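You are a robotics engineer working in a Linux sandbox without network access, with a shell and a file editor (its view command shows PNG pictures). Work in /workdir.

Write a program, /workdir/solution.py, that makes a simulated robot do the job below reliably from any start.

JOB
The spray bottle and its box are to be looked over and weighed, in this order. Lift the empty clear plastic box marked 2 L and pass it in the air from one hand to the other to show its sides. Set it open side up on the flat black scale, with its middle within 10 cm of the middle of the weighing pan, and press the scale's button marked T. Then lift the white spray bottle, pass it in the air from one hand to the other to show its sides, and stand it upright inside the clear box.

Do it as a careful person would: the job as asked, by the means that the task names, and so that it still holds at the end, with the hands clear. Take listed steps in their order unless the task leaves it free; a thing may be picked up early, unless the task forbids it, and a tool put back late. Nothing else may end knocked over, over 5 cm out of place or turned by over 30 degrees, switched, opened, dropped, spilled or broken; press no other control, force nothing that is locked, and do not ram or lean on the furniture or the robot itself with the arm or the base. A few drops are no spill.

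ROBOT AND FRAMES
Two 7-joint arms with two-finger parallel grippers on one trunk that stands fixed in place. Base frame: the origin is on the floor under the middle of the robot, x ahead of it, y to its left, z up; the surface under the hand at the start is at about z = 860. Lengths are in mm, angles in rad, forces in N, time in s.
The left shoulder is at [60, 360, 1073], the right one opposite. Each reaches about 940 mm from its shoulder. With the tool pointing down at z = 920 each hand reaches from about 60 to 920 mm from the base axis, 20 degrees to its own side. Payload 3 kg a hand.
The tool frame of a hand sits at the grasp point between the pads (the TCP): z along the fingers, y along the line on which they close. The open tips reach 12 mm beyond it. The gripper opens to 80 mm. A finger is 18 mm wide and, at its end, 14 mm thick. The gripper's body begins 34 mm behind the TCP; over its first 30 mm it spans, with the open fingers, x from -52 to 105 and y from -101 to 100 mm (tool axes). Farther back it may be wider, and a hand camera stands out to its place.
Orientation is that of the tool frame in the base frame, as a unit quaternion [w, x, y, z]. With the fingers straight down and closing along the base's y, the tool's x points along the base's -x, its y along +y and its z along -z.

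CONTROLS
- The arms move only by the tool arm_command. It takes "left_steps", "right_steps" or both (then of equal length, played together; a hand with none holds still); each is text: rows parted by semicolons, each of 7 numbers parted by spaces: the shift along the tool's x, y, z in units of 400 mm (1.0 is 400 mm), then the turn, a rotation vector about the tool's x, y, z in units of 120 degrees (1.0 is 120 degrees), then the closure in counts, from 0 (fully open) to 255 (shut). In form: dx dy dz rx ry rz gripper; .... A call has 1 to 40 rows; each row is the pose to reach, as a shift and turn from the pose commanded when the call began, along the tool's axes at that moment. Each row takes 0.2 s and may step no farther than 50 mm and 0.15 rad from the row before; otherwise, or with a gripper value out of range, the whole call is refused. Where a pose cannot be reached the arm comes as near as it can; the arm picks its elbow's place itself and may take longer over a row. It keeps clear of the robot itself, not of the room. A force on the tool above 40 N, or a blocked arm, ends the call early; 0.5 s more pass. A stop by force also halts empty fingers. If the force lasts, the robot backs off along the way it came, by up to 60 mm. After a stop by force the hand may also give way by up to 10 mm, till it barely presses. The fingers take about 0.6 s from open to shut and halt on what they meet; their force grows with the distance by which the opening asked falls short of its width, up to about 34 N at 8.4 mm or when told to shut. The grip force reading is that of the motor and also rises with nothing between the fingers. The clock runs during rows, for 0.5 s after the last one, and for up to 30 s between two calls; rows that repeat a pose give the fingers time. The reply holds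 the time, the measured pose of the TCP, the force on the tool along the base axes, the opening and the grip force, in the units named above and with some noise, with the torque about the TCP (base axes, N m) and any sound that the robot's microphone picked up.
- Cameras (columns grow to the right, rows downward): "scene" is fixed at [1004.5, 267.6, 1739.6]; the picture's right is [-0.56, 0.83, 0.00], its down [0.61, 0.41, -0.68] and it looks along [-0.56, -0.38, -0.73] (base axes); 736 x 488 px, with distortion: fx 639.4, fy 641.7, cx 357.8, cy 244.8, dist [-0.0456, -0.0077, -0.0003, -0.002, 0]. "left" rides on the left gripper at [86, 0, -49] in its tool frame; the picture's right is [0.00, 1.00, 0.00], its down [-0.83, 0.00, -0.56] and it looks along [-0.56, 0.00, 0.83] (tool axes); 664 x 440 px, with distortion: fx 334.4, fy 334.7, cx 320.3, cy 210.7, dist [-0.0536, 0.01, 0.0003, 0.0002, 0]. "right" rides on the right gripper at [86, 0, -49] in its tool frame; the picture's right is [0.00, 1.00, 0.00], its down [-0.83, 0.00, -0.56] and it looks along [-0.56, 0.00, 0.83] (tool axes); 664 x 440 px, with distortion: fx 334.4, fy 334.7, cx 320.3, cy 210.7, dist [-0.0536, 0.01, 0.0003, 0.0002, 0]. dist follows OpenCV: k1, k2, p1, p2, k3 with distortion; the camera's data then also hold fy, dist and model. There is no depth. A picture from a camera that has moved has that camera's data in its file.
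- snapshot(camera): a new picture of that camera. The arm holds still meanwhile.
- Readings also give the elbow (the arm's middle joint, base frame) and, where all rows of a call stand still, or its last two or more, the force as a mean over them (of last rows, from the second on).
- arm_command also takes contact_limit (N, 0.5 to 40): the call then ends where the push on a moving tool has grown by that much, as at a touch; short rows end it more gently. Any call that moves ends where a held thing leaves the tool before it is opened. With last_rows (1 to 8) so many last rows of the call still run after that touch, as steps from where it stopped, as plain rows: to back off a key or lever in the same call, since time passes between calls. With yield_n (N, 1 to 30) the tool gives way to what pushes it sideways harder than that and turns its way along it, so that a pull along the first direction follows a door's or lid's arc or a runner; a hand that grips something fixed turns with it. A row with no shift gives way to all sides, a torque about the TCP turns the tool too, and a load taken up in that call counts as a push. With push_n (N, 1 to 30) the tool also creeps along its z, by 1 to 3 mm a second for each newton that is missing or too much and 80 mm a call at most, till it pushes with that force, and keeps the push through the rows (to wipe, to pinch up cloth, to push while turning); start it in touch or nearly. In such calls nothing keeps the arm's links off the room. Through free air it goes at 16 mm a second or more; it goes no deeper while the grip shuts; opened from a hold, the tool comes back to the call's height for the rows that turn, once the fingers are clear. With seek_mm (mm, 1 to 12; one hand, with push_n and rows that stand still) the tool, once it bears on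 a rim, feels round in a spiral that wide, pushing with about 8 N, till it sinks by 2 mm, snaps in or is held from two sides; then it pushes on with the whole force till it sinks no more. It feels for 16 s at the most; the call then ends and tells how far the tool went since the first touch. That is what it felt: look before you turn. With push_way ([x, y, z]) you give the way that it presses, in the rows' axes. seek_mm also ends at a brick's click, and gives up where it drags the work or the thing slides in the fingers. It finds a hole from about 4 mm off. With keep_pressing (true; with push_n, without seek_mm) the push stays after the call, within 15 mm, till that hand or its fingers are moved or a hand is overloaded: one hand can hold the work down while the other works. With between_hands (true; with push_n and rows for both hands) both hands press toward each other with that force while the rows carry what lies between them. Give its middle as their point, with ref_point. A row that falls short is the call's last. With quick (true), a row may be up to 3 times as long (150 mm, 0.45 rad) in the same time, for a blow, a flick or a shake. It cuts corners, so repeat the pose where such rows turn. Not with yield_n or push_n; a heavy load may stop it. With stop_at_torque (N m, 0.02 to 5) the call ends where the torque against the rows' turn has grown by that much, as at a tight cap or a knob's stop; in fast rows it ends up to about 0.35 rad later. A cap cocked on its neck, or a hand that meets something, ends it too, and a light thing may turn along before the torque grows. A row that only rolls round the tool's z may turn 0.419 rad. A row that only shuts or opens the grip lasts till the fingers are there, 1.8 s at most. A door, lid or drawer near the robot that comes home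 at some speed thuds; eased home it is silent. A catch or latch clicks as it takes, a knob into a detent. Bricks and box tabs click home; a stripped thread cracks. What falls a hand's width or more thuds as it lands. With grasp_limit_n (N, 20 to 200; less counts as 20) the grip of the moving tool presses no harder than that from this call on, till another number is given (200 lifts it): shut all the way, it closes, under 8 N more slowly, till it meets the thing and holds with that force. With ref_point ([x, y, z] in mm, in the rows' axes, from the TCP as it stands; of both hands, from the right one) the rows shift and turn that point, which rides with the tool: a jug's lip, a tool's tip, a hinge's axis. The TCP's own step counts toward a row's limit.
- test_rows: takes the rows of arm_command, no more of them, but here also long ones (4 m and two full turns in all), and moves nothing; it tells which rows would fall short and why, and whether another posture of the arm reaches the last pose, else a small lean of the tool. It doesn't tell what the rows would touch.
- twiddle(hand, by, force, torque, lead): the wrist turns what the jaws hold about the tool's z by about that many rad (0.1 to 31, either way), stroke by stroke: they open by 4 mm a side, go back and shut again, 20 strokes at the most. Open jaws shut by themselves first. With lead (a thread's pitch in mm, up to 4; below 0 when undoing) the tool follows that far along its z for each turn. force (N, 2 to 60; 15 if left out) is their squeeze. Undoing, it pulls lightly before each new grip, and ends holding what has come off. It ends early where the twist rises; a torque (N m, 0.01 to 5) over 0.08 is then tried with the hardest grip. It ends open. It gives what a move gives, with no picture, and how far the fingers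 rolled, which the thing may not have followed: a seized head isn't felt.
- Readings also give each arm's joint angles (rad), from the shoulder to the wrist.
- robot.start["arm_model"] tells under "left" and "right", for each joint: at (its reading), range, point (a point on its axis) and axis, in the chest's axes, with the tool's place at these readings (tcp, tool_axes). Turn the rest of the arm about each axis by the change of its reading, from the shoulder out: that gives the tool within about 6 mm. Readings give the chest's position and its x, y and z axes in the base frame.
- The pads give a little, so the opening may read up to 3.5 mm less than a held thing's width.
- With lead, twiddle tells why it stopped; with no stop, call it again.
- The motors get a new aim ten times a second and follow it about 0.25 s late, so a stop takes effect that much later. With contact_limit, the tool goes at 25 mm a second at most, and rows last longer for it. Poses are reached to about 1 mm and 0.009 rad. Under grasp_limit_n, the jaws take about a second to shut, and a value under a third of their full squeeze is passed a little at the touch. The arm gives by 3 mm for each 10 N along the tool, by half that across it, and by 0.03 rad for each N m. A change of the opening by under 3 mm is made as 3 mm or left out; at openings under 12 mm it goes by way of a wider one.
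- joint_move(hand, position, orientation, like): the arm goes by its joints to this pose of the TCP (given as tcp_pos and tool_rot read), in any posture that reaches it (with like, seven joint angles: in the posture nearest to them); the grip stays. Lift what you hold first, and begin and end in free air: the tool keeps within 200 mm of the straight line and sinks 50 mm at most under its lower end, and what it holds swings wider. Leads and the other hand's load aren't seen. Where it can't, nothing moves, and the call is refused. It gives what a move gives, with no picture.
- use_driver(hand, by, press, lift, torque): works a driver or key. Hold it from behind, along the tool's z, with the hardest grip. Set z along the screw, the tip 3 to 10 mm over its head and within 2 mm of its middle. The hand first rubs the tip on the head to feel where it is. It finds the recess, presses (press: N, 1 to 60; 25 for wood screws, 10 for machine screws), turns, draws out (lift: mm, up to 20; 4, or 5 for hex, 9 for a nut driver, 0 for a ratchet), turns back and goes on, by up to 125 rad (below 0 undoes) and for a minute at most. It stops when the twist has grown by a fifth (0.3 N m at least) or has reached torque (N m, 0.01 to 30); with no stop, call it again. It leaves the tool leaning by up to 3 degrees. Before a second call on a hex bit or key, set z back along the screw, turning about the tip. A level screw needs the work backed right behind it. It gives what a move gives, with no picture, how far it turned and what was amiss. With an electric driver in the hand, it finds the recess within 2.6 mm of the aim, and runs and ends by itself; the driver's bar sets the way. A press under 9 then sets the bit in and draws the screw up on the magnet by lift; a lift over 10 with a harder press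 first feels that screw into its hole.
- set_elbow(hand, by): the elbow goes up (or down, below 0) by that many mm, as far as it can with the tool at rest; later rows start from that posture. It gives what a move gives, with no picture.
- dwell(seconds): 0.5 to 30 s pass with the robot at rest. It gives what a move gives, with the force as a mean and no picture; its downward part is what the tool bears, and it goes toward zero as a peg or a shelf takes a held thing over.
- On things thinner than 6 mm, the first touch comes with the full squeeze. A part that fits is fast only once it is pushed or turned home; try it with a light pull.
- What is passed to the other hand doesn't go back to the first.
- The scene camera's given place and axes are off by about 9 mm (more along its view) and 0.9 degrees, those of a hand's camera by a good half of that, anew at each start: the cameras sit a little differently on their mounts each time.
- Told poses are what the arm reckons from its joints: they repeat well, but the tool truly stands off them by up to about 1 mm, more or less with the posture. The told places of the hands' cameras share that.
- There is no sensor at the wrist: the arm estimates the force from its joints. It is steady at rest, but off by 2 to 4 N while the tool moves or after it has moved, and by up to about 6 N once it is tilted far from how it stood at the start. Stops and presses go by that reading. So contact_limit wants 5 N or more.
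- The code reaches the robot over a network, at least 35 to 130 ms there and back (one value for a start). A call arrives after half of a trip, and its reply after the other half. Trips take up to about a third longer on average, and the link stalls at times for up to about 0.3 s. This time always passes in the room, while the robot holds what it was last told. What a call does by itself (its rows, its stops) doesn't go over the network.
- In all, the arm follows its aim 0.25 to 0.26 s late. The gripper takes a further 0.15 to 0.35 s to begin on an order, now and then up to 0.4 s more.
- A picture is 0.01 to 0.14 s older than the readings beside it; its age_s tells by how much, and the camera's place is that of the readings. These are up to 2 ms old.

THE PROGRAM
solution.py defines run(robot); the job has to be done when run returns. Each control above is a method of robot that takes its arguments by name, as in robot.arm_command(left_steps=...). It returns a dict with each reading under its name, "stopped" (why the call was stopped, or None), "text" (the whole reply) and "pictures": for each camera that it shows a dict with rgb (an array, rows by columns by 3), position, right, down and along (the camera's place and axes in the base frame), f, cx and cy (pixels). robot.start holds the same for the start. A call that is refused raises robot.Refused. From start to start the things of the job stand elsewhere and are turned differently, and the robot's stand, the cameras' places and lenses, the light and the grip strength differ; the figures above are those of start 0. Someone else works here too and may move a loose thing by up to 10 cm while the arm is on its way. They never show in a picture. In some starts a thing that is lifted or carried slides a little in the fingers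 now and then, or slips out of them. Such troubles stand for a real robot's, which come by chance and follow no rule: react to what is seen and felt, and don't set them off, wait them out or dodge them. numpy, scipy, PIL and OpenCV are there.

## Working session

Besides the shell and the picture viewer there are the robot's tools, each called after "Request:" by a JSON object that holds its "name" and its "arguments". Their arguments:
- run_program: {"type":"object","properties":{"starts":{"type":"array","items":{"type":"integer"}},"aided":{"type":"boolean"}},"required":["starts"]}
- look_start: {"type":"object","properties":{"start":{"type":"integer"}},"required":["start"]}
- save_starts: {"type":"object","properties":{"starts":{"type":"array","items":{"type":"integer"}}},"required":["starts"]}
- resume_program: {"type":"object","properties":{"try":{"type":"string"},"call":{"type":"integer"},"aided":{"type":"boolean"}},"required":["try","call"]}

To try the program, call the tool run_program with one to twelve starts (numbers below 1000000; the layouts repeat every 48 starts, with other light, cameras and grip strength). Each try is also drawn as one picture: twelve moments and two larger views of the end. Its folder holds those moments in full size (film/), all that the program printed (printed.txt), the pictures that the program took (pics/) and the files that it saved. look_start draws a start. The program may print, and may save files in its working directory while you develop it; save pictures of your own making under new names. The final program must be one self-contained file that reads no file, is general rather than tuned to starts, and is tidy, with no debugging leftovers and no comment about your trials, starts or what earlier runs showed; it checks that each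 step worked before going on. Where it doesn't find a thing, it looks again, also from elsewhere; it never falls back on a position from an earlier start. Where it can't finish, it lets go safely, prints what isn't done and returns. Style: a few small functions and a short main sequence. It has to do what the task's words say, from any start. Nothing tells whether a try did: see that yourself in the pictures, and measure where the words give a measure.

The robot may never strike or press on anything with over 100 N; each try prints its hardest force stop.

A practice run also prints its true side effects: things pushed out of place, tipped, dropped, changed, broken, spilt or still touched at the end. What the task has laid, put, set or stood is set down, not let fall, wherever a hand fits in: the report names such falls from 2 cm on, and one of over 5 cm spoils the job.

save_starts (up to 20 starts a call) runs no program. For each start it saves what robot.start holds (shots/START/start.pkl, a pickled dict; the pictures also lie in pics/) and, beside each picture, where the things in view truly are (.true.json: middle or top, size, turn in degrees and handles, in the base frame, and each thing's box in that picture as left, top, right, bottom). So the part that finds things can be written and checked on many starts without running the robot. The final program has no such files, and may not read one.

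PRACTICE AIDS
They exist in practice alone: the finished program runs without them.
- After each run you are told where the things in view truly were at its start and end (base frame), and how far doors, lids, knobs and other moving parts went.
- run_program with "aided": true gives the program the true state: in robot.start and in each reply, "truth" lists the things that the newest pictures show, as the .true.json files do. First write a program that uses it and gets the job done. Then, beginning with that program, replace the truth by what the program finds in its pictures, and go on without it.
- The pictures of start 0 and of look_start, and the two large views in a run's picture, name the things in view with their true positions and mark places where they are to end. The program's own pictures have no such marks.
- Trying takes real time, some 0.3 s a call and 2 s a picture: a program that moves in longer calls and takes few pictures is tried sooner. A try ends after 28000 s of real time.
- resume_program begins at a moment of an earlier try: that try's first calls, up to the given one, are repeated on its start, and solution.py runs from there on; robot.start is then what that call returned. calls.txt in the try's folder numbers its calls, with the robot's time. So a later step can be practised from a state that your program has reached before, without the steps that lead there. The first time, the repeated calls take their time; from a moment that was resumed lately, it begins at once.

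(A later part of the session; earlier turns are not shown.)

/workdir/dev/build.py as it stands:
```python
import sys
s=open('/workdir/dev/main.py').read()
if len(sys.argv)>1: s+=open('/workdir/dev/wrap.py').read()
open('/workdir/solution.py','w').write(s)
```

Request:
{"name": "resume_program", "arguments": {"try": "068_start303", "call": 49, "aided": true}}

```text
start 303: the program ran to its end; ended at 169 s after 38 calls; force stops 0; side effects: none; picture: runs/070_start303/film.png
truly, at the start (base frame, mm): finished parts box middle [543.0, 239.0, 901.0], turned -64.0 degrees; bench scale pan top [833.0, -200.0, 878.0], turned -90.0 degrees; bench scale tare button middle [729.0, -255.0, 879.0], slid to -0.0 (shut 0.0, open 2.0); spray bottle middle [614.0, -272.0, 995.0], turned 88.0 degrees; tray top [543.0, 239.0, 864.0], turned -64.0 degrees; spray bottle trigger middle [613.0, -308.0, 1085.0], turned to -0.0 degrees (shut 0.0, open 20.0); thick printed peg middle [705.0, 55.0, 875.0], turned -90.0 degrees; printed peg middle [720.0, 105.0, 875.0], turned -90.0 degrees; index card middle [730.0, 235.0, 861.0], turned -94.0 degrees; printed hook middle [731.0, -16.0, 864.0], turned -140.0 degrees; printed hook middle [801.0, 71.0, 864.0], turned -65.0 degrees; printed base plate middle [835.0, 215.0, 866.0], turned -86.0 degrees; printed test cube middle [810.0, -35.0, 870.0], turned -75.0 degrees; index card middle [735.0, 385.0, 861.0], turned -87.0 degrees; filament scrap middle [733.0, -328.0, 861.0], turned -60.0 degrees
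truly, at the end (base frame, mm): finished parts box middle [544.0, 31.0, 901.0], turned -90.0 degrees; bench scale pan top [833.0, -200.0, 878.0], turned -90.0 degrees; bench scale tare button middle [729.0, -255.0, 879.0], slid to -0.0 (shut 0.0, open 2.0); spray bottle middle [571.0, -602.0, 995.0], turned 70.0 degrees; tray top [544.0, 31.0, 864.0], turned -90.0 degrees; printed peg middle [720.0, 105.0, 875.0], turned -90.0 degrees; thick printed peg middle [705.0, 55.0, 875.0], turned -90.0 degrees; index card middle [730.0, 235.0, 861.0], turned -94.0 degrees; printed hook middle [731.0, -16.0, 864.0], turned -140.0 degrees; printed hook middle [801.0, 71.0, 864.0], turned -65.0 degrees; printed base plate middle [835.0, 215.0, 866.0], turned -86.0 degrees; index card middle [735.0, 385.0, 861.0], turned -87.0 degrees; printed test cube middle [810.0, -35.0, 870.0], turned -75.0 degrees; index card middle [840.0, 380.0, 861.0], turned -97.0 degrees; filament scrap middle [928.0, 299.0, 861.0], turned -110.0 degrees; bench scale middle [815.0, -200.0, 869.0], turned -90.0 degrees
truly, parts that move: bench scale tare button slides from 0 (shut) to 2 (open) mm: -0 at the start, -0 to -0 on the way, -0 at the end; spray bottle trigger turns from 0 (shut) to 20 (open) degrees: -0 at the start, -0 to -0 on the way, -0 at the end
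```

```bash
cd /workdir && grep -E '^(TRUE|Trouble|Done|GIVE|STEP|  HEARD)|TOUCH' runs/070_start303/printed.txt | cut -c1-150
```

```text
Trouble while trying to pass the box: askew (replayed)
TRUE z66 [([566.0, 44.0, 927.0], 16)] F [-2.6, 4.9, 19.6] M [-3.3, 0.14, -0.59] op 11.8 g 22.9
TRUE z-12 [([564.0, 30.0, 901.0], 0)] F [0.7, -0.7, 5.7] M [-0.86, 0.22, -0.02] op 17.1 g 22.8
  l 106.0 [565 145 909] e9/4.0 Fz 3.5 op 17.1 q 0.2 0.2 0.1 2.3 0.2 0.6 0.2 6 stopped in row 4 (left hand): TOUCH
TRUE z-12 [([564.0, 31.0, 901.0], 0)] F [0.6, 0.2, 3.5] M [-0.65, 0.3, -0.13] op 17.1 g 22.6
STEP pass_box
TRUE z44 [([564.0, 33.0, 939.0], 3)] F [-0.2, -0.3, -1.5] M [0.29, 0.1, -0.07] op 17.5 g 23.1
TRUE z100 [([563.0, 34.0, 994.0], 3)] F [0.5, -0.9, -3.2] M [0.36, 0.03, 0.02] op 17.5 g 22.9
TRUE z100 [([542.0, 32.0, 994.0], 3)] F [0.1, -1.4, -1.6] M [0.49, 0.02, -0.03] op 17.5 g 23.5
GIVE-UP TEST: release only
Done: the bottle stands in the tared box on the scale.
```

```bash
cd /workdir && python3 dev/build.py && md5sum solution.py && cp solution.py dev/solution_v18_clean.py
```

```text
c6f0738f0843353ba5467b88984a4911  solution.py
```

Request:
{"name": "run_program", "arguments": {"starts": [214,245,252,270,278,280,284,287,294,303]}}

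```text
start 214: the program ran to its end; ended at 235 s after 110 calls; force stops 0; side effects: none; picture: runs/071_start214/film.png
truly, at the start (base frame, mm): finished parts box middle [507.0, 375.0, 901.0], turned 85.0 degrees; bench scale pan top [783.0, -100.0, 878.0], turned -90.0 degrees; bench scale tare button middle [679.0, -155.0, 879.0], slid to -0.0 (shut 0.0, open 2.0); spray bottle middle [575.0, -156.0, 995.0], turned -48.0 degrees; tray top [507.0, 375.0, 864.0], turned 85.0 degrees; spray bottle trigger middle [551.0, -129.0, 1085.0], turned to -0.0 degrees (shut 0.0, open 20.0); printed peg middle [670.0, 205.0, 875.0], turned -90.0 degrees; thick printed peg middle [655.0, 155.0, 875.0], turned -90.0 degrees; index card middle [680.0, 335.0, 861.0], turned -94.0 degrees; printed hook middle [681.0, 84.0, 864.0], turned -140.0 degrees; bench scale middle [765.0, -100.0, 869.0], turned -90.0 degrees; index card middle [685.0, 485.0, 861.0], turned -87.0 degrees; printed hook middle [751.0, 171.0, 864.0], turned -65.0 degrees; printed base plate middle [785.0, 315.0, 866.0], turned -86.0 degrees; printed test cube middle [760.0, 65.0, 870.0], turned -75.0 degrees
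truly, at the end (base frame, mm): finished parts box middle [789.0, -66.0, 919.0], turned 126.0 degrees; bench scale tare button middle [679.0, -155.0, 879.0], slid to -0.0 (shut 0.0, open 2.0); spray bottle middle [776.0, -49.0, 1017.0], turned 134.0 degrees; tray top [789.0, -66.0, 882.0], turned 126.0 degrees
truly, parts that move: bench scale tare button slides from 0 (shut) to 2 (open) mm: -0 at the start, -0 to 2 on the way, -0 at the end; spray bottle trigger turns from 0 (shut) to 20 (open) degrees: -0 at the start, -0 to -0 on the way, -0 at the end; print head slides from 0 (shut) to 100 (open) mm: 90 at the start, 90 to 90 on the way, 90 at the end; printer spool turns from 0 (shut) to 360 (open) degrees: -0 at the start, -0 to -0 on the way, -0 at the end; printer file button slides from 0 (shut) to 2 (open) mm: -0 at the start, -0 to -0 on the way, -0 at the end; printer heat button slides from 0 (shut) to 2 (open) mm: -0 at the start, -0 to -0 on the way, -0 at the end; printer print button slides from 0 (shut) to 2 (open) mm: -0 at the start, -0 to -0 on the way, -0 at the end; print bed slides from -32 (shut) to 32 (open) mm: 0 at the start, 0 to 0 on the way, 0 at the end
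Done: the bottle stands in the tared box on the scale.

start 245: the program ran to its end; ended at 258 s after 127 calls; force stops 0; side effects: none; picture: runs/071_start245/film.png
truly, at the start (base frame, mm): finished parts box middle [475.0, 127.0, 901.0], turned -63.0 degrees; bench scale pan top [783.0, -150.0, 878.0], turned -90.0 degrees; bench scale tare button middle [679.0, -205.0, 879.0], slid to -0.0 (shut 0.0, open 2.0); spray bottle middle [529.0, -299.0, 995.0], turned -92.0 degrees; tray top [475.0, 127.0, 864.0], turned -63.0 degrees; spray bottle trigger middle [531.0, -262.0, 1085.0], turned to -0.0 degrees (shut 0.0, open 20.0); printed peg middle [670.0, 155.0, 875.0], turned -90.0 degrees; thick printed peg middle [655.0, 105.0, 875.0], turned -90.0 degrees; index card middle [680.0, 285.0, 861.0], turned -94.0 degrees; printed hook middle [751.0, 121.0, 864.0], turned -65.0 degrees; printed hook middle [681.0, 34.0, 864.0], turned -140.0 degrees; printed base plate middle [785.0, 265.0, 866.0], turned -86.0 degrees; filament scrap middle [683.0, -278.0, 861.0], turned -60.0 degrees; index card middle [685.0, 435.0, 861.0], turned -87.0 degrees; printed test cube middle [760.0, 15.0, 870.0], turned -75.0 degrees; printer file button middle [752.0, -444.0, 889.0], slid to -0.0 (shut 0.0, open 2.0)
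truly, at the end (base frame, mm): finished parts box middle [789.0, -114.0, 919.0], turned -54.0 degrees; bench scale pan top [783.0, -150.0, 878.0], turned -90.0 degrees; bench scale tare button middle [679.0, -205.0, 879.0], slid to -0.0 (shut 0.0, open 2.0); spray bottle middle [780.0, -101.0, 1017.0], turned 134.0 degrees; tray top [789.0, -114.0, 882.0], turned -54.0 degrees
truly, parts that move: bench scale tare button slides from 0 (shut) to 2 (open) mm: -0 at the start, -0 to 2 on the way, -0 at the end; spray bottle trigger turns from 0 (shut) to 20 (open) degrees: -0 at the start, -0 to -0 on the way, -0 at the end; printer file button slides from 0 (shut) to 2 (open) mm: -0 at the start, -0 to -0 on the way, -0 at the end; printer heat button slides from 0 (shut) to 2 (open) mm: -0 at the start, -0 to -0 on the way, -0 at the end; print head slides from 0 (shut) to 100 (open) mm: 90 at the start, 90 to 90 on the way, 90 at the end; printer print button slides from 0 (shut) to 2 (open) mm: -0 at the start, -0 to -0 on the way, -0 at the end; printer spool turns from 0 (shut) to 360 (open) degrees: -0 at the start, -0 to -0 on the way, -0 at the end; printer power switch turns from -11 (shut) to 11 (open) degrees: -11 at the start, -11 to -11 on the way, -11 at the end
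The bottle slid in the right hand and is taken anew.
Done: the bottle stands in the tared box on the scale.

start 252: the program ran to its end; ended at 237 s after 113 calls; force stops 0; side effects: none; picture: runs/071_start252/film.png
truly, at the start (base frame, mm): finished parts box middle [554.0, 184.0, 901.0], turned -112.0 degrees; bench scale pan top [833.0, -150.0, 878.0], turned -90.0 degrees; bench scale tare button middle [729.0, -205.0, 879.0], slid to -0.0 (shut 0.0, open 2.0); spray bottle middle [573.0, -151.0, 995.0], turned 130.0 degrees; tray top [554.0, 184.0, 864.0], turned -112.0 degrees; spray bottle trigger middle [596.0, -179.0, 1085.0], turned to -0.0 degrees (shut 0.0, open 20.0); printed peg middle [720.0, 155.0, 875.0], turned -90.0 degrees; thick printed peg middle [705.0, 105.0, 875.0], turned -90.0 degrees; index card middle [730.0, 285.0, 861.0], turned -94.0 degrees; filament scrap middle [733.0, -278.0, 861.0], turned -60.0 degrees; printed hook middle [731.0, 34.0, 864.0], turned -140.0 degrees; index card middle [735.0, 435.0, 861.0], turned -87.0 degrees; printed hook middle [801.0, 121.0, 864.0], turned -65.0 degrees; bench scale middle [815.0, -150.0, 869.0], turned -90.0 degrees
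truly, at the end (base frame, mm): finished parts box middle [840.0, -117.0, 919.0], turned -54.0 degrees; bench scale pan top [833.0, -150.0, 878.0], turned -90.0 degrees; bench scale tare button middle [729.0, -205.0, 879.0], slid to -0.0 (shut 0.0, open 2.0); spray bottle middle [828.0, -105.0, 1017.0], turned 134.0 degrees; tray top [840.0, -117.0, 882.0], turned -54.0 degrees
truly, parts that move: bench scale tare button slides from 0 (shut) to 2 (open) mm: -0 at the start, -0 to 2 on the way, -0 at the end; spray bottle trigger turns from 0 (shut) to 20 (open) degrees: -0 at the start, -0 to -0 on the way, -0 at the end; printer file button slides from 0 (shut) to 2 (open) mm: -0 at the start, -0 to -0 on the way, -0 at the end; printer power switch turns from -11 (shut) to 11 (open) degrees: -11 at the start, -11 to -11 on the way, -11 at the end; print head slides from 0 (shut) to 100 (open) mm: 90 at the start, 90 to 90 on the way, 90 at the end; print bed slides from -32 (shut) to 32 (open) mm: 0 at the start, 0 to 0 on the way, 0 at the end; printer spool turns from 0 (shut) to 360 (open) degrees: -0 at the start, -0 to -0 on the way, -0 at the end; printer carriage slides from -55 (shut) to 30 (open) mm: 0 at the start, 0 to 0 on the way, 0 at the end
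Done: the bottle stands in the tared box on the scale.

start 270: the program ran to its end; ended at 239 s after 112 calls; force stops 0; side effects: none; picture: runs/071_start270/film.png
truly, at the start (base frame, mm): finished parts box middle [480.0, 172.0, 901.0], turned -170.0 degrees; bench scale pan top [783.0, -200.0, 878.0], turned -90.0 degrees; bench scale tare button middle [679.0, -255.0, 879.0], slid to -0.0 (shut 0.0, open 2.0); spray bottle middle [516.0, -271.0, 995.0], turned 141.0 degrees; tray top [480.0, 172.0, 864.0], turned -170.0 degrees; spray bottle trigger middle [544.0, -294.0, 1085.0], turned to -0.0 degrees (shut 0.0, open 20.0); printed peg middle [670.0, 105.0, 875.0], turned -90.0 degrees; index card middle [680.0, 235.0, 861.0], turned -94.0 degrees; thick printed peg middle [655.0, 55.0, 875.0], turned -90.0 degrees; printed base plate middle [785.0, 215.0, 866.0], turned -86.0 degrees; printed hook middle [751.0, 71.0, 864.0], turned -65.0 degrees; index card middle [685.0, 385.0, 861.0], turned -87.0 degrees; printed hook middle [681.0, -16.0, 864.0], turned -140.0 degrees; filament scrap middle [683.0, -328.0, 861.0], turned -60.0 degrees; printed test cube middle [760.0, -35.0, 870.0], turned -75.0 degrees; print head middle [891.0, -501.0, 1080.0], slid to 90.0 (shut 0.0, open 100.0)
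truly, at the end (base frame, mm): finished parts box middle [789.0, -169.0, 919.0], turned -54.0 degrees; bench scale pan top [783.0, -200.0, 878.0], turned -90.0 degrees; bench scale tare button middle [679.0, -255.0, 879.0], slid to -0.0 (shut 0.0, open 2.0); spray bottle middle [777.0, -154.0, 1017.0], turned 134.0 degrees; tray top [789.0, -169.0, 882.0], turned -54.0 degrees
truly, parts that move: bench scale tare button slides from 0 (shut) to 2 (open) mm: -0 at the start, -0 to 2 on the way, -0 at the end; spray bottle trigger turns from 0 (shut) to 20 (open) degrees: -0 at the start, -0 to -0 on the way, -0 at the end; print head slides from 0 (shut) to 100 (open) mm: 90 at the start, 90 to 90 on the way, 90 at the end; printer file button slides from 0 (shut) to 2 (open) mm: -0 at the start, -0 to -0 on the way, -0 at the end; printer heat button slides from 0 (shut) to 2 (open) mm: -0 at the start, -0 to -0 on the way, -0 at the end; printer print button slides from 0 (shut) to 2 (open) mm: -0 at the start, -0 to -0 on the way, -0 at the end; printer spool turns from 0 (shut) to 360 (open) degrees: -0 at the start, -0 to -0 on the way, -0 at the end; print bed slides from -32 (shut) to 32 (open) mm: 0 at the start, 0 to 0 on the way, 0 at the end
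Done: the bottle stands in the tared box on the scale.

start 278: the program ran to its end; ended at 240 s after 111 calls; force stops 0; side effects: none; picture: runs/071_start278/film.png
truly, at the start (base frame, mm): finished parts box middle [533.0, 133.0, 901.0], turned 92.0 degrees; bench scale pan top [783.0, -150.0, 878.0], turned -90.0 degrees; bench scale tare button middle [679.0, -205.0, 879.0], slid to -0.0 (shut 0.0, open 2.0); spray bottle middle [438.0, -109.0, 995.0], turned -61.0 degrees; tray top [533.0, 133.0, 864.0], turned 92.0 degrees; spray bottle trigger middle [420.0, -77.0, 1085.0], turned to -0.0 degrees (shut 0.0, open 20.0); thick printed peg middle [655.0, 105.0, 875.0], turned -90.0 degrees; printed peg middle [670.0, 155.0, 875.0], turned -90.0 degrees; printed hook middle [681.0, 34.0, 864.0], turned -140.0 degrees; filament scrap middle [683.0, -278.0, 861.0], turned -60.0 degrees; index card middle [680.0, 285.0, 861.0], turned -94.0 degrees; print head middle [891.0, -451.0, 1080.0], slid to 90.0 (shut 0.0, open 100.0); printed hook middle [751.0, 121.0, 864.0], turned -65.0 degrees; printer file button middle [752.0, -444.0, 889.0], slid to -0.0 (shut 0.0, open 2.0); printer heat button middle [752.0, -476.0, 889.0], slid to -0.0 (shut 0.0, open 2.0); printed test cube middle [760.0, 15.0, 870.0], turned -75.0 degrees
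truly, at the end (base frame, mm): finished parts box middle [791.0, -117.0, 919.0], turned 126.0 degrees; bench scale pan top [783.0, -150.0, 878.0], turned -90.0 degrees; bench scale tare button middle [679.0, -205.0, 879.0], slid to -0.0 (shut 0.0, open 2.0); spray bottle middle [783.0, -102.0, 1017.0], turned 135.0 degrees; tray top [791.0, -117.0, 882.0], turned 126.0 degrees
truly, parts that move: bench scale tare button slides from 0 (shut) to 2 (open) mm: -0 at the start, -0 to 2 on the way, -0 at the end; spray bottle trigger turns from 0 (shut) to 20 (open) degrees: -0 at the start, -0 to -0 on the way, -0 at the end; print head slides from 0 (shut) to 100 (open) mm: 90 at the start, 90 to 90 on the way, 90 at the end; printer file button slides from 0 (shut) to 2 (open) mm: -0 at the start, -0 to -0 on the way, -0 at the end; printer heat button slides from 0 (shut) to 2 (open) mm: -0 at the start, -0 to -0 on the way, -0 at the end; printer print button slides from 0 (shut) to 2 (open) mm: -0 at the start, -0 to -0 on the way, -0 at the end; printer power switch turns from -11 (shut) to 11 (open) degrees: -11 at the start, -11 to -11 on the way, -11 at the end; print bed slides from -32 (shut) to 32 (open) mm: 0 at the start, 0 to 0 on the way, 0 at the end
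Done: the bottle stands in the tared box on the scale.

start 280: the program ran to its end; ended at 270 s after 131 calls; force stops 0; side effects: none; picture: runs/071_start280/film.png
truly, at the start (base frame, mm): finished parts box middle [425.0, 220.0, 901.0], turned -85.0 degrees; bench scale pan top [733.0, -100.0, 878.0], turned -90.0 degrees; bench scale tare button middle [629.0, -155.0, 879.0], slid to -0.0 (shut 0.0, open 2.0); spray bottle middle [470.0, -170.0, 995.0], turned 88.0 degrees; tray top [425.0, 220.0, 864.0], turned -85.0 degrees; spray bottle trigger middle [469.0, -207.0, 1085.0], turned to -0.0 degrees (shut 0.0, open 20.0); print head middle [841.0, -401.0, 1080.0], slid to 90.0 (shut 0.0, open 100.0); thick printed peg middle [605.0, 155.0, 875.0], turned -90.0 degrees; printed peg middle [620.0, 205.0, 875.0], turned -90.0 degrees; filament scrap middle [633.0, -228.0, 861.0], turned -60.0 degrees; printer file button middle [702.0, -394.0, 889.0], slid to -0.0 (shut 0.0, open 2.0); index card middle [630.0, 335.0, 861.0], turned -94.0 degrees; printer heat button middle [702.0, -426.0, 889.0], slid to -0.0 (shut 0.0, open 2.0); printer spool middle [908.0, -400.0, 1138.0], turned to -0.0 degrees (shut 0.0, open 360.0); printer print button middle [702.0, -458.0, 889.0], slid to -0.0 (shut 0.0, open 2.0); printed hook middle [631.0, 84.0, 864.0], turned -140.0 degrees
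truly, at the end (base frame, mm): finished parts box middle [741.0, -68.0, 919.0], turned -54.0 degrees; bench scale tare button middle [629.0, -155.0, 879.0], slid to -0.0 (shut 0.0, open 2.0); spray bottle middle [729.0, -53.0, 1017.0], turned 134.0 degrees; tray top [741.0, -68.0, 882.0], turned -54.0 degrees
truly, parts that move: bench scale tare button slides from 0 (shut) to 2 (open) mm: -0 at the start, -0 to 2 on the way, -0 at the end; spray bottle trigger turns from 0 (shut) to 20 (open) degrees: -0 at the start, -0 to -0 on the way, -0 at the end; print head slides from 0 (shut) to 100 (open) mm: 90 at the start, 90 to 90 on the way, 90 at the end; printer file button slides from 0 (shut) to 2 (open) mm: -0 at the start, -0 to -0 on the way, -0 at the end; printer heat button slides from 0 (shut) to 2 (open) mm: -0 at the start, -0 to -0 on the way, -0 at the end; printer spool turns from 0 (shut) to 360 (open) degrees: -0 at the start, -0 to -0 on the way, -0 at the end; printer print button slides from 0 (shut) to 2 (open) mm: -0 at the start, -0 to -0 on the way, -0 at the end; print bed slides from -32 (shut) to 32 (open) mm: 0 at the start, 0 to 0 on the way, 0 at the end
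Trouble while trying to pass the box from the left hand to the right: the box slipped out of the left hand
Done: the bottle stands in the tared box on the scale.

start 284: the program ran to its end; ended at 230 s after 111 calls; force stops 0; side effects: none; picture: runs/071_start284/film.png
truly, at the start (base frame, mm): finished parts box middle [506.0, 124.0, 901.0], turned 76.0 degrees; bench scale pan top [783.0, -150.0, 878.0], turned -90.0 degrees; bench scale tare button middle [679.0, -205.0, 879.0], slid to -0.0 (shut 0.0, open 2.0); spray bottle middle [547.0, -181.0, 995.0], turned 119.0 degrees; tray top [506.0, 124.0, 864.0], turned 76.0 degrees; spray bottle trigger middle [565.0, -213.0, 1085.0], turned to -0.0 degrees (shut 0.0, open 20.0); thick printed peg middle [655.0, 105.0, 875.0], turned -90.0 degrees; printed peg middle [670.0, 155.0, 875.0], turned -90.0 degrees; filament scrap middle [683.0, -278.0, 861.0], turned -60.0 degrees; printed hook middle [681.0, 34.0, 864.0], turned -140.0 degrees; printed hook middle [751.0, 121.0, 864.0], turned -65.0 degrees; index card middle [680.0, 285.0, 861.0], turned -94.0 degrees; bench scale middle [765.0, -150.0, 869.0], turned -90.0 degrees; printed test cube middle [760.0, 15.0, 870.0], turned -75.0 degrees; print head middle [891.0, -452.0, 1080.0], slid to 90.0 (shut 0.0, open 100.0); printer file button middle [752.0, -444.0, 889.0], slid to -0.0 (shut 0.0, open 2.0)
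truly, at the end (base frame, mm): finished parts box middle [787.0, -117.0, 919.0], turned 125.0 degrees; bench scale pan top [783.0, -150.0, 878.0], turned -90.0 degrees; bench scale tare button middle [679.0, -205.0, 879.0], slid to -0.0 (shut 0.0, open 2.0); spray bottle middle [778.0, -105.0, 1017.0], turned 133.0 degrees; tray top [787.0, -117.0, 882.0], turned 125.0 degrees
truly, parts that move: bench scale tare button slides from 0 (shut) to 2 (open) mm: -0 at the start, -0 to 2 on the way, -0 at the end; spray bottle trigger turns from 0 (shut) to 20 (open) degrees: -0 at the start, -0 to -0 on the way, -0 at the end; print head slides from 0 (shut) to 100 (open) mm: 90 at the start, 90 to 90 on the way, 90 at the end; printer file button slides from 0 (shut) to 2 (open) mm: -0 at the start, -0 to -0 on the way, -0 at the end; printer heat button slides from 0 (shut) to 2 (open) mm: -0 at the start, -0 to -0 on the way, -0 at the end; printer print button slides from 0 (shut) to 2 (open) mm: -0 at the start, -0 to -0 on the way, -0 at the end; print bed slides from -32 (shut) to 32 (open) mm: 0 at the start, 0 to 0 on the way, 0 at the end; printer spool turns from 0 (shut) to 360 (open) degrees: -0 at the start, -0 to -0 on the way, -0 at the end
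Done: the bottle stands in the tared box on the scale.

start 287: the program ran to its end; ended at 320 s after 143 calls; force stops 0; side effects: none; picture: runs/071_start287/film.png
truly, at the start (base frame, mm): finished parts box middle [418.0, 280.0, 901.0], turned -177.0 degrees; bench scale pan top [733.0, -150.0, 878.0], turned -90.0 degrees; bench scale tare button middle [629.0, -205.0, 879.0], slid to -0.0 (shut 0.0, open 2.0); spray bottle middle [365.0, 83.0, 995.0], turned -40.0 degrees; tray top [418.0, 280.0, 864.0], turned -177.0 degrees; bench scale middle [715.0, -150.0, 869.0], turned -90.0 degrees; filament scrap middle [633.0, -278.0, 861.0], turned -60.0 degrees; print head middle [841.0, -452.0, 1080.0], slid to 90.0 (shut 0.0, open 100.0); index card middle [630.0, 285.0, 861.0], turned -94.0 degrees; index card middle [635.0, 435.0, 861.0], turned -87.0 degrees; printed hook middle [631.0, 34.0, 864.0], turned -140.0 degrees; filament scrap middle [809.0, -252.0, 861.0], turned 20.0 degrees; printed test cube middle [710.0, 15.0, 870.0], turned -75.0 degrees; printer file button middle [702.0, -444.0, 889.0], slid to -0.0 (shut 0.0, open 2.0); printed peg middle [620.0, 155.0, 875.0], turned -90.0 degrees; printed base plate middle [735.0, 265.0, 866.0], turned -86.0 degrees
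truly, at the end (base frame, mm): finished parts box middle [739.0, -122.0, 919.0], turned -55.0 degrees; bench scale pan top [733.0, -150.0, 878.0], turned -90.0 degrees; bench scale tare button middle [629.0, -205.0, 879.0], slid to -0.0 (shut 0.0, open 2.0); spray bottle middle [731.0, -106.0, 1017.0], turned 133.0 degrees; tray top [739.0, -122.0, 882.0], turned -55.0 degrees; spray bottle trigger middle [756.0, -133.0, 1107.0], turned to -0.0 degrees (shut 0.0, open 20.0)
truly, parts that move: bench scale tare button slides from 0 (shut) to 2 (open) mm: -0 at the start, -0 to 2 on the way, -0 at the end; print head slides from 0 (shut) to 100 (open) mm: 90 at the start, 90 to 90 on the way, 90 at the end; printer file button slides from 0 (shut) to 2 (open) mm: -0 at the start, -0 to -0 on the way, -0 at the end; printer heat button slides from 0 (shut) to 2 (open) mm: -0 at the start, -0 to -0 on the way, -0 at the end; print bed slides from -32 (shut) to 32 (open) mm: 0 at the start, 0 to 0 on the way, 0 at the end; printer carriage slides from -55 (shut) to 30 (open) mm: 0 at the start, 0 to 0 on the way, 0 at the end; spray bottle trigger turns from 0 (shut) to 20 (open) degrees: -0 at the start, -0 to -0 on the way, -0 at the end; printer spool turns from 0 (shut) to 360 (open) degrees: -0 at the start, -0 to -0 on the way, -0 at the end
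Trouble while trying to set the box on the scale: the box hangs askew in the right hand
Done: the bottle stands in the tared box on the scale.

start 294: the program ran to its end; ended at 233 s after 112 calls; force stops 0; side effects: none; picture: runs/071_start294/film.png
truly, at the start (base frame, mm): finished parts box middle [453.0, -48.0, 901.0], turned 91.0 degrees; bench scale pan top [733.0, -150.0, 878.0], turned -90.0 degrees; bench scale tare button middle [629.0, -205.0, 879.0], slid to -0.0 (shut 0.0, open 2.0); spray bottle middle [379.0, -325.0, 995.0], turned 180.0 degrees; tray top [453.0, -48.0, 864.0], turned 91.0 degrees; spray bottle trigger middle [415.0, -325.0, 1085.0], turned to -0.0 degrees (shut 0.0, open 20.0); thick printed peg middle [605.0, 105.0, 875.0], turned -90.0 degrees; filament scrap middle [633.0, -278.0, 861.0], turned -60.0 degrees; printed hook middle [631.0, 34.0, 864.0], turned -140.0 degrees; printed peg middle [620.0, 155.0, 875.0], turned -90.0 degrees; printer file button middle [702.0, -444.0, 889.0], slid to -0.0 (shut 0.0, open 2.0); printed test cube middle [710.0, 15.0, 870.0], turned -75.0 degrees; print head middle [841.0, -451.0, 1080.0], slid to 90.0 (shut 0.0, open 100.0); printed hook middle [701.0, 121.0, 864.0], turned -65.0 degrees; printer heat button middle [702.0, -476.0, 889.0], slid to -0.0 (shut 0.0, open 2.0); printer print button middle [702.0, -508.0, 889.0], slid to -0.0 (shut 0.0, open 2.0)
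truly, at the end (base frame, mm): finished parts box middle [739.0, -115.0, 919.0], turned 127.0 degrees; bench scale pan top [733.0, -150.0, 878.0], turned -90.0 degrees; bench scale tare button middle [629.0, -205.0, 879.0], slid to -0.0 (shut 0.0, open 2.0); spray bottle middle [727.0, -102.0, 1017.0], turned 135.0 degrees; tray top [739.0, -115.0, 882.0], turned 127.0 degrees; spray bottle trigger middle [753.0, -128.0, 1107.0], turned to -0.0 degrees (shut 0.0, open 20.0)
truly, parts that move: bench scale tare button slides from 0 (shut) to 2 (open) mm: -0 at the start, -0 to 2 on the way, -0 at the end; spray bottle trigger turns from 0 (shut) to 20 (open) degrees: -0 at the start, -0 to -0 on the way, -0 at the end; printer file button slides from 0 (shut) to 2 (open) mm: -0 at the start, -0 to -0 on the way, -0 at the end; print head slides from 0 (shut) to 100 (open) mm: 90 at the start, 90 to 90 on the way, 90 at the end; printer heat button slides from 0 (shut) to 2 (open) mm: -0 at the start, -0 to -0 on the way, -0 at the end; printer print button slides from 0 (shut) to 2 (open) mm: -0 at the start, -0 to -0 on the way, -0 at the end; printer spool turns from 0 (shut) to 360 (open) degrees: -0 at the start, -0 to -0 on the way, -0 at the end; print bed slides from -32 (shut) to 32 (open) mm: 0 at the start, 0 to 0 on the way, 0 at the end
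Done: the bottle stands in the tared box on the scale.

start 303: the program ran to its end; ended at 249 s after 119 calls; force stops 0; side effects: none; picture: runs/071_start303/film.png
truly, at the start (base frame, mm): finished parts box middle [543.0, 239.0, 901.0], turned -64.0 degrees; bench scale pan top [833.0, -200.0, 878.0], turned -90.0 degrees; bench scale tare button middle [729.0, -255.0, 879.0], slid to -0.0 (shut 0.0, open 2.0); spray bottle middle [614.0, -272.0, 995.0], turned 88.0 degrees; tray top [543.0, 239.0, 864.0], turned -64.0 degrees; spray bottle trigger middle [613.0, -308.0, 1085.0], turned to -0.0 degrees (shut 0.0, open 20.0); thick printed peg middle [705.0, 55.0, 875.0], turned -90.0 degrees; printed peg middle [720.0, 105.0, 875.0], turned -90.0 degrees; index card middle [730.0, 235.0, 861.0], turned -94.0 degrees; printed hook middle [731.0, -16.0, 864.0], turned -140.0 degrees; printed hook middle [801.0, 71.0, 864.0], turned -65.0 degrees; printed base plate middle [835.0, 215.0, 866.0], turned -86.0 degrees; printed test cube middle [810.0, -35.0, 870.0], turned -75.0 degrees; index card middle [735.0, 385.0, 861.0], turned -87.0 degrees; filament scrap middle [733.0, -328.0, 861.0], turned -60.0 degrees
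truly, at the end (base frame, mm): finished parts box middle [839.0, -169.0, 919.0], turned -55.0 degrees; bench scale pan top [833.0, -200.0, 878.0], turned -90.0 degrees; bench scale tare button middle [729.0, -255.0, 879.0], slid to -0.0 (shut 0.0, open 2.0); spray bottle middle [831.0, -151.0, 1017.0], turned 134.0 degrees; tray top [839.0, -169.0, 882.0], turned -55.0 degrees
truly, parts that move: bench scale tare button slides from 0 (shut) to 2 (open) mm: -0 at the start, -0 to 2 on the way, -0 at the end; spray bottle trigger turns from 0 (shut) to 20 (open) degrees: -0 at the start, -0 to -0 on the way, -0 at the end; print head slides from 0 (shut) to 100 (open) mm: 90 at the start, 90 to 90 on the way, 90 at the end; printer file button slides from 0 (shut) to 2 (open) mm: -0 at the start, -0 to -0 on the way, -0 at the end; printer heat button slides from 0 (shut) to 2 (open) mm: -0 at the start, -0 to -0 on the way, -0 at the end; printer print button slides from 0 (shut) to 2 (open) mm: -0 at the start, -0 to -0 on the way, -0 at the end; print bed slides from -32 (shut) to 32 (open) mm: 0 at the start, 0 to 0 on the way, 0 at the end; printer power switch turns from -11 (shut) to 11 (open) degrees: -11 at the start, -11 to -11 on the way, -11 at the end
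Done: the bottle stands in the tared box on the scale.
```

```bash
cd /workdir; md5sum solution.py
```

```text
c6f0738f0843353ba5467b88984a4911  solution.py
```

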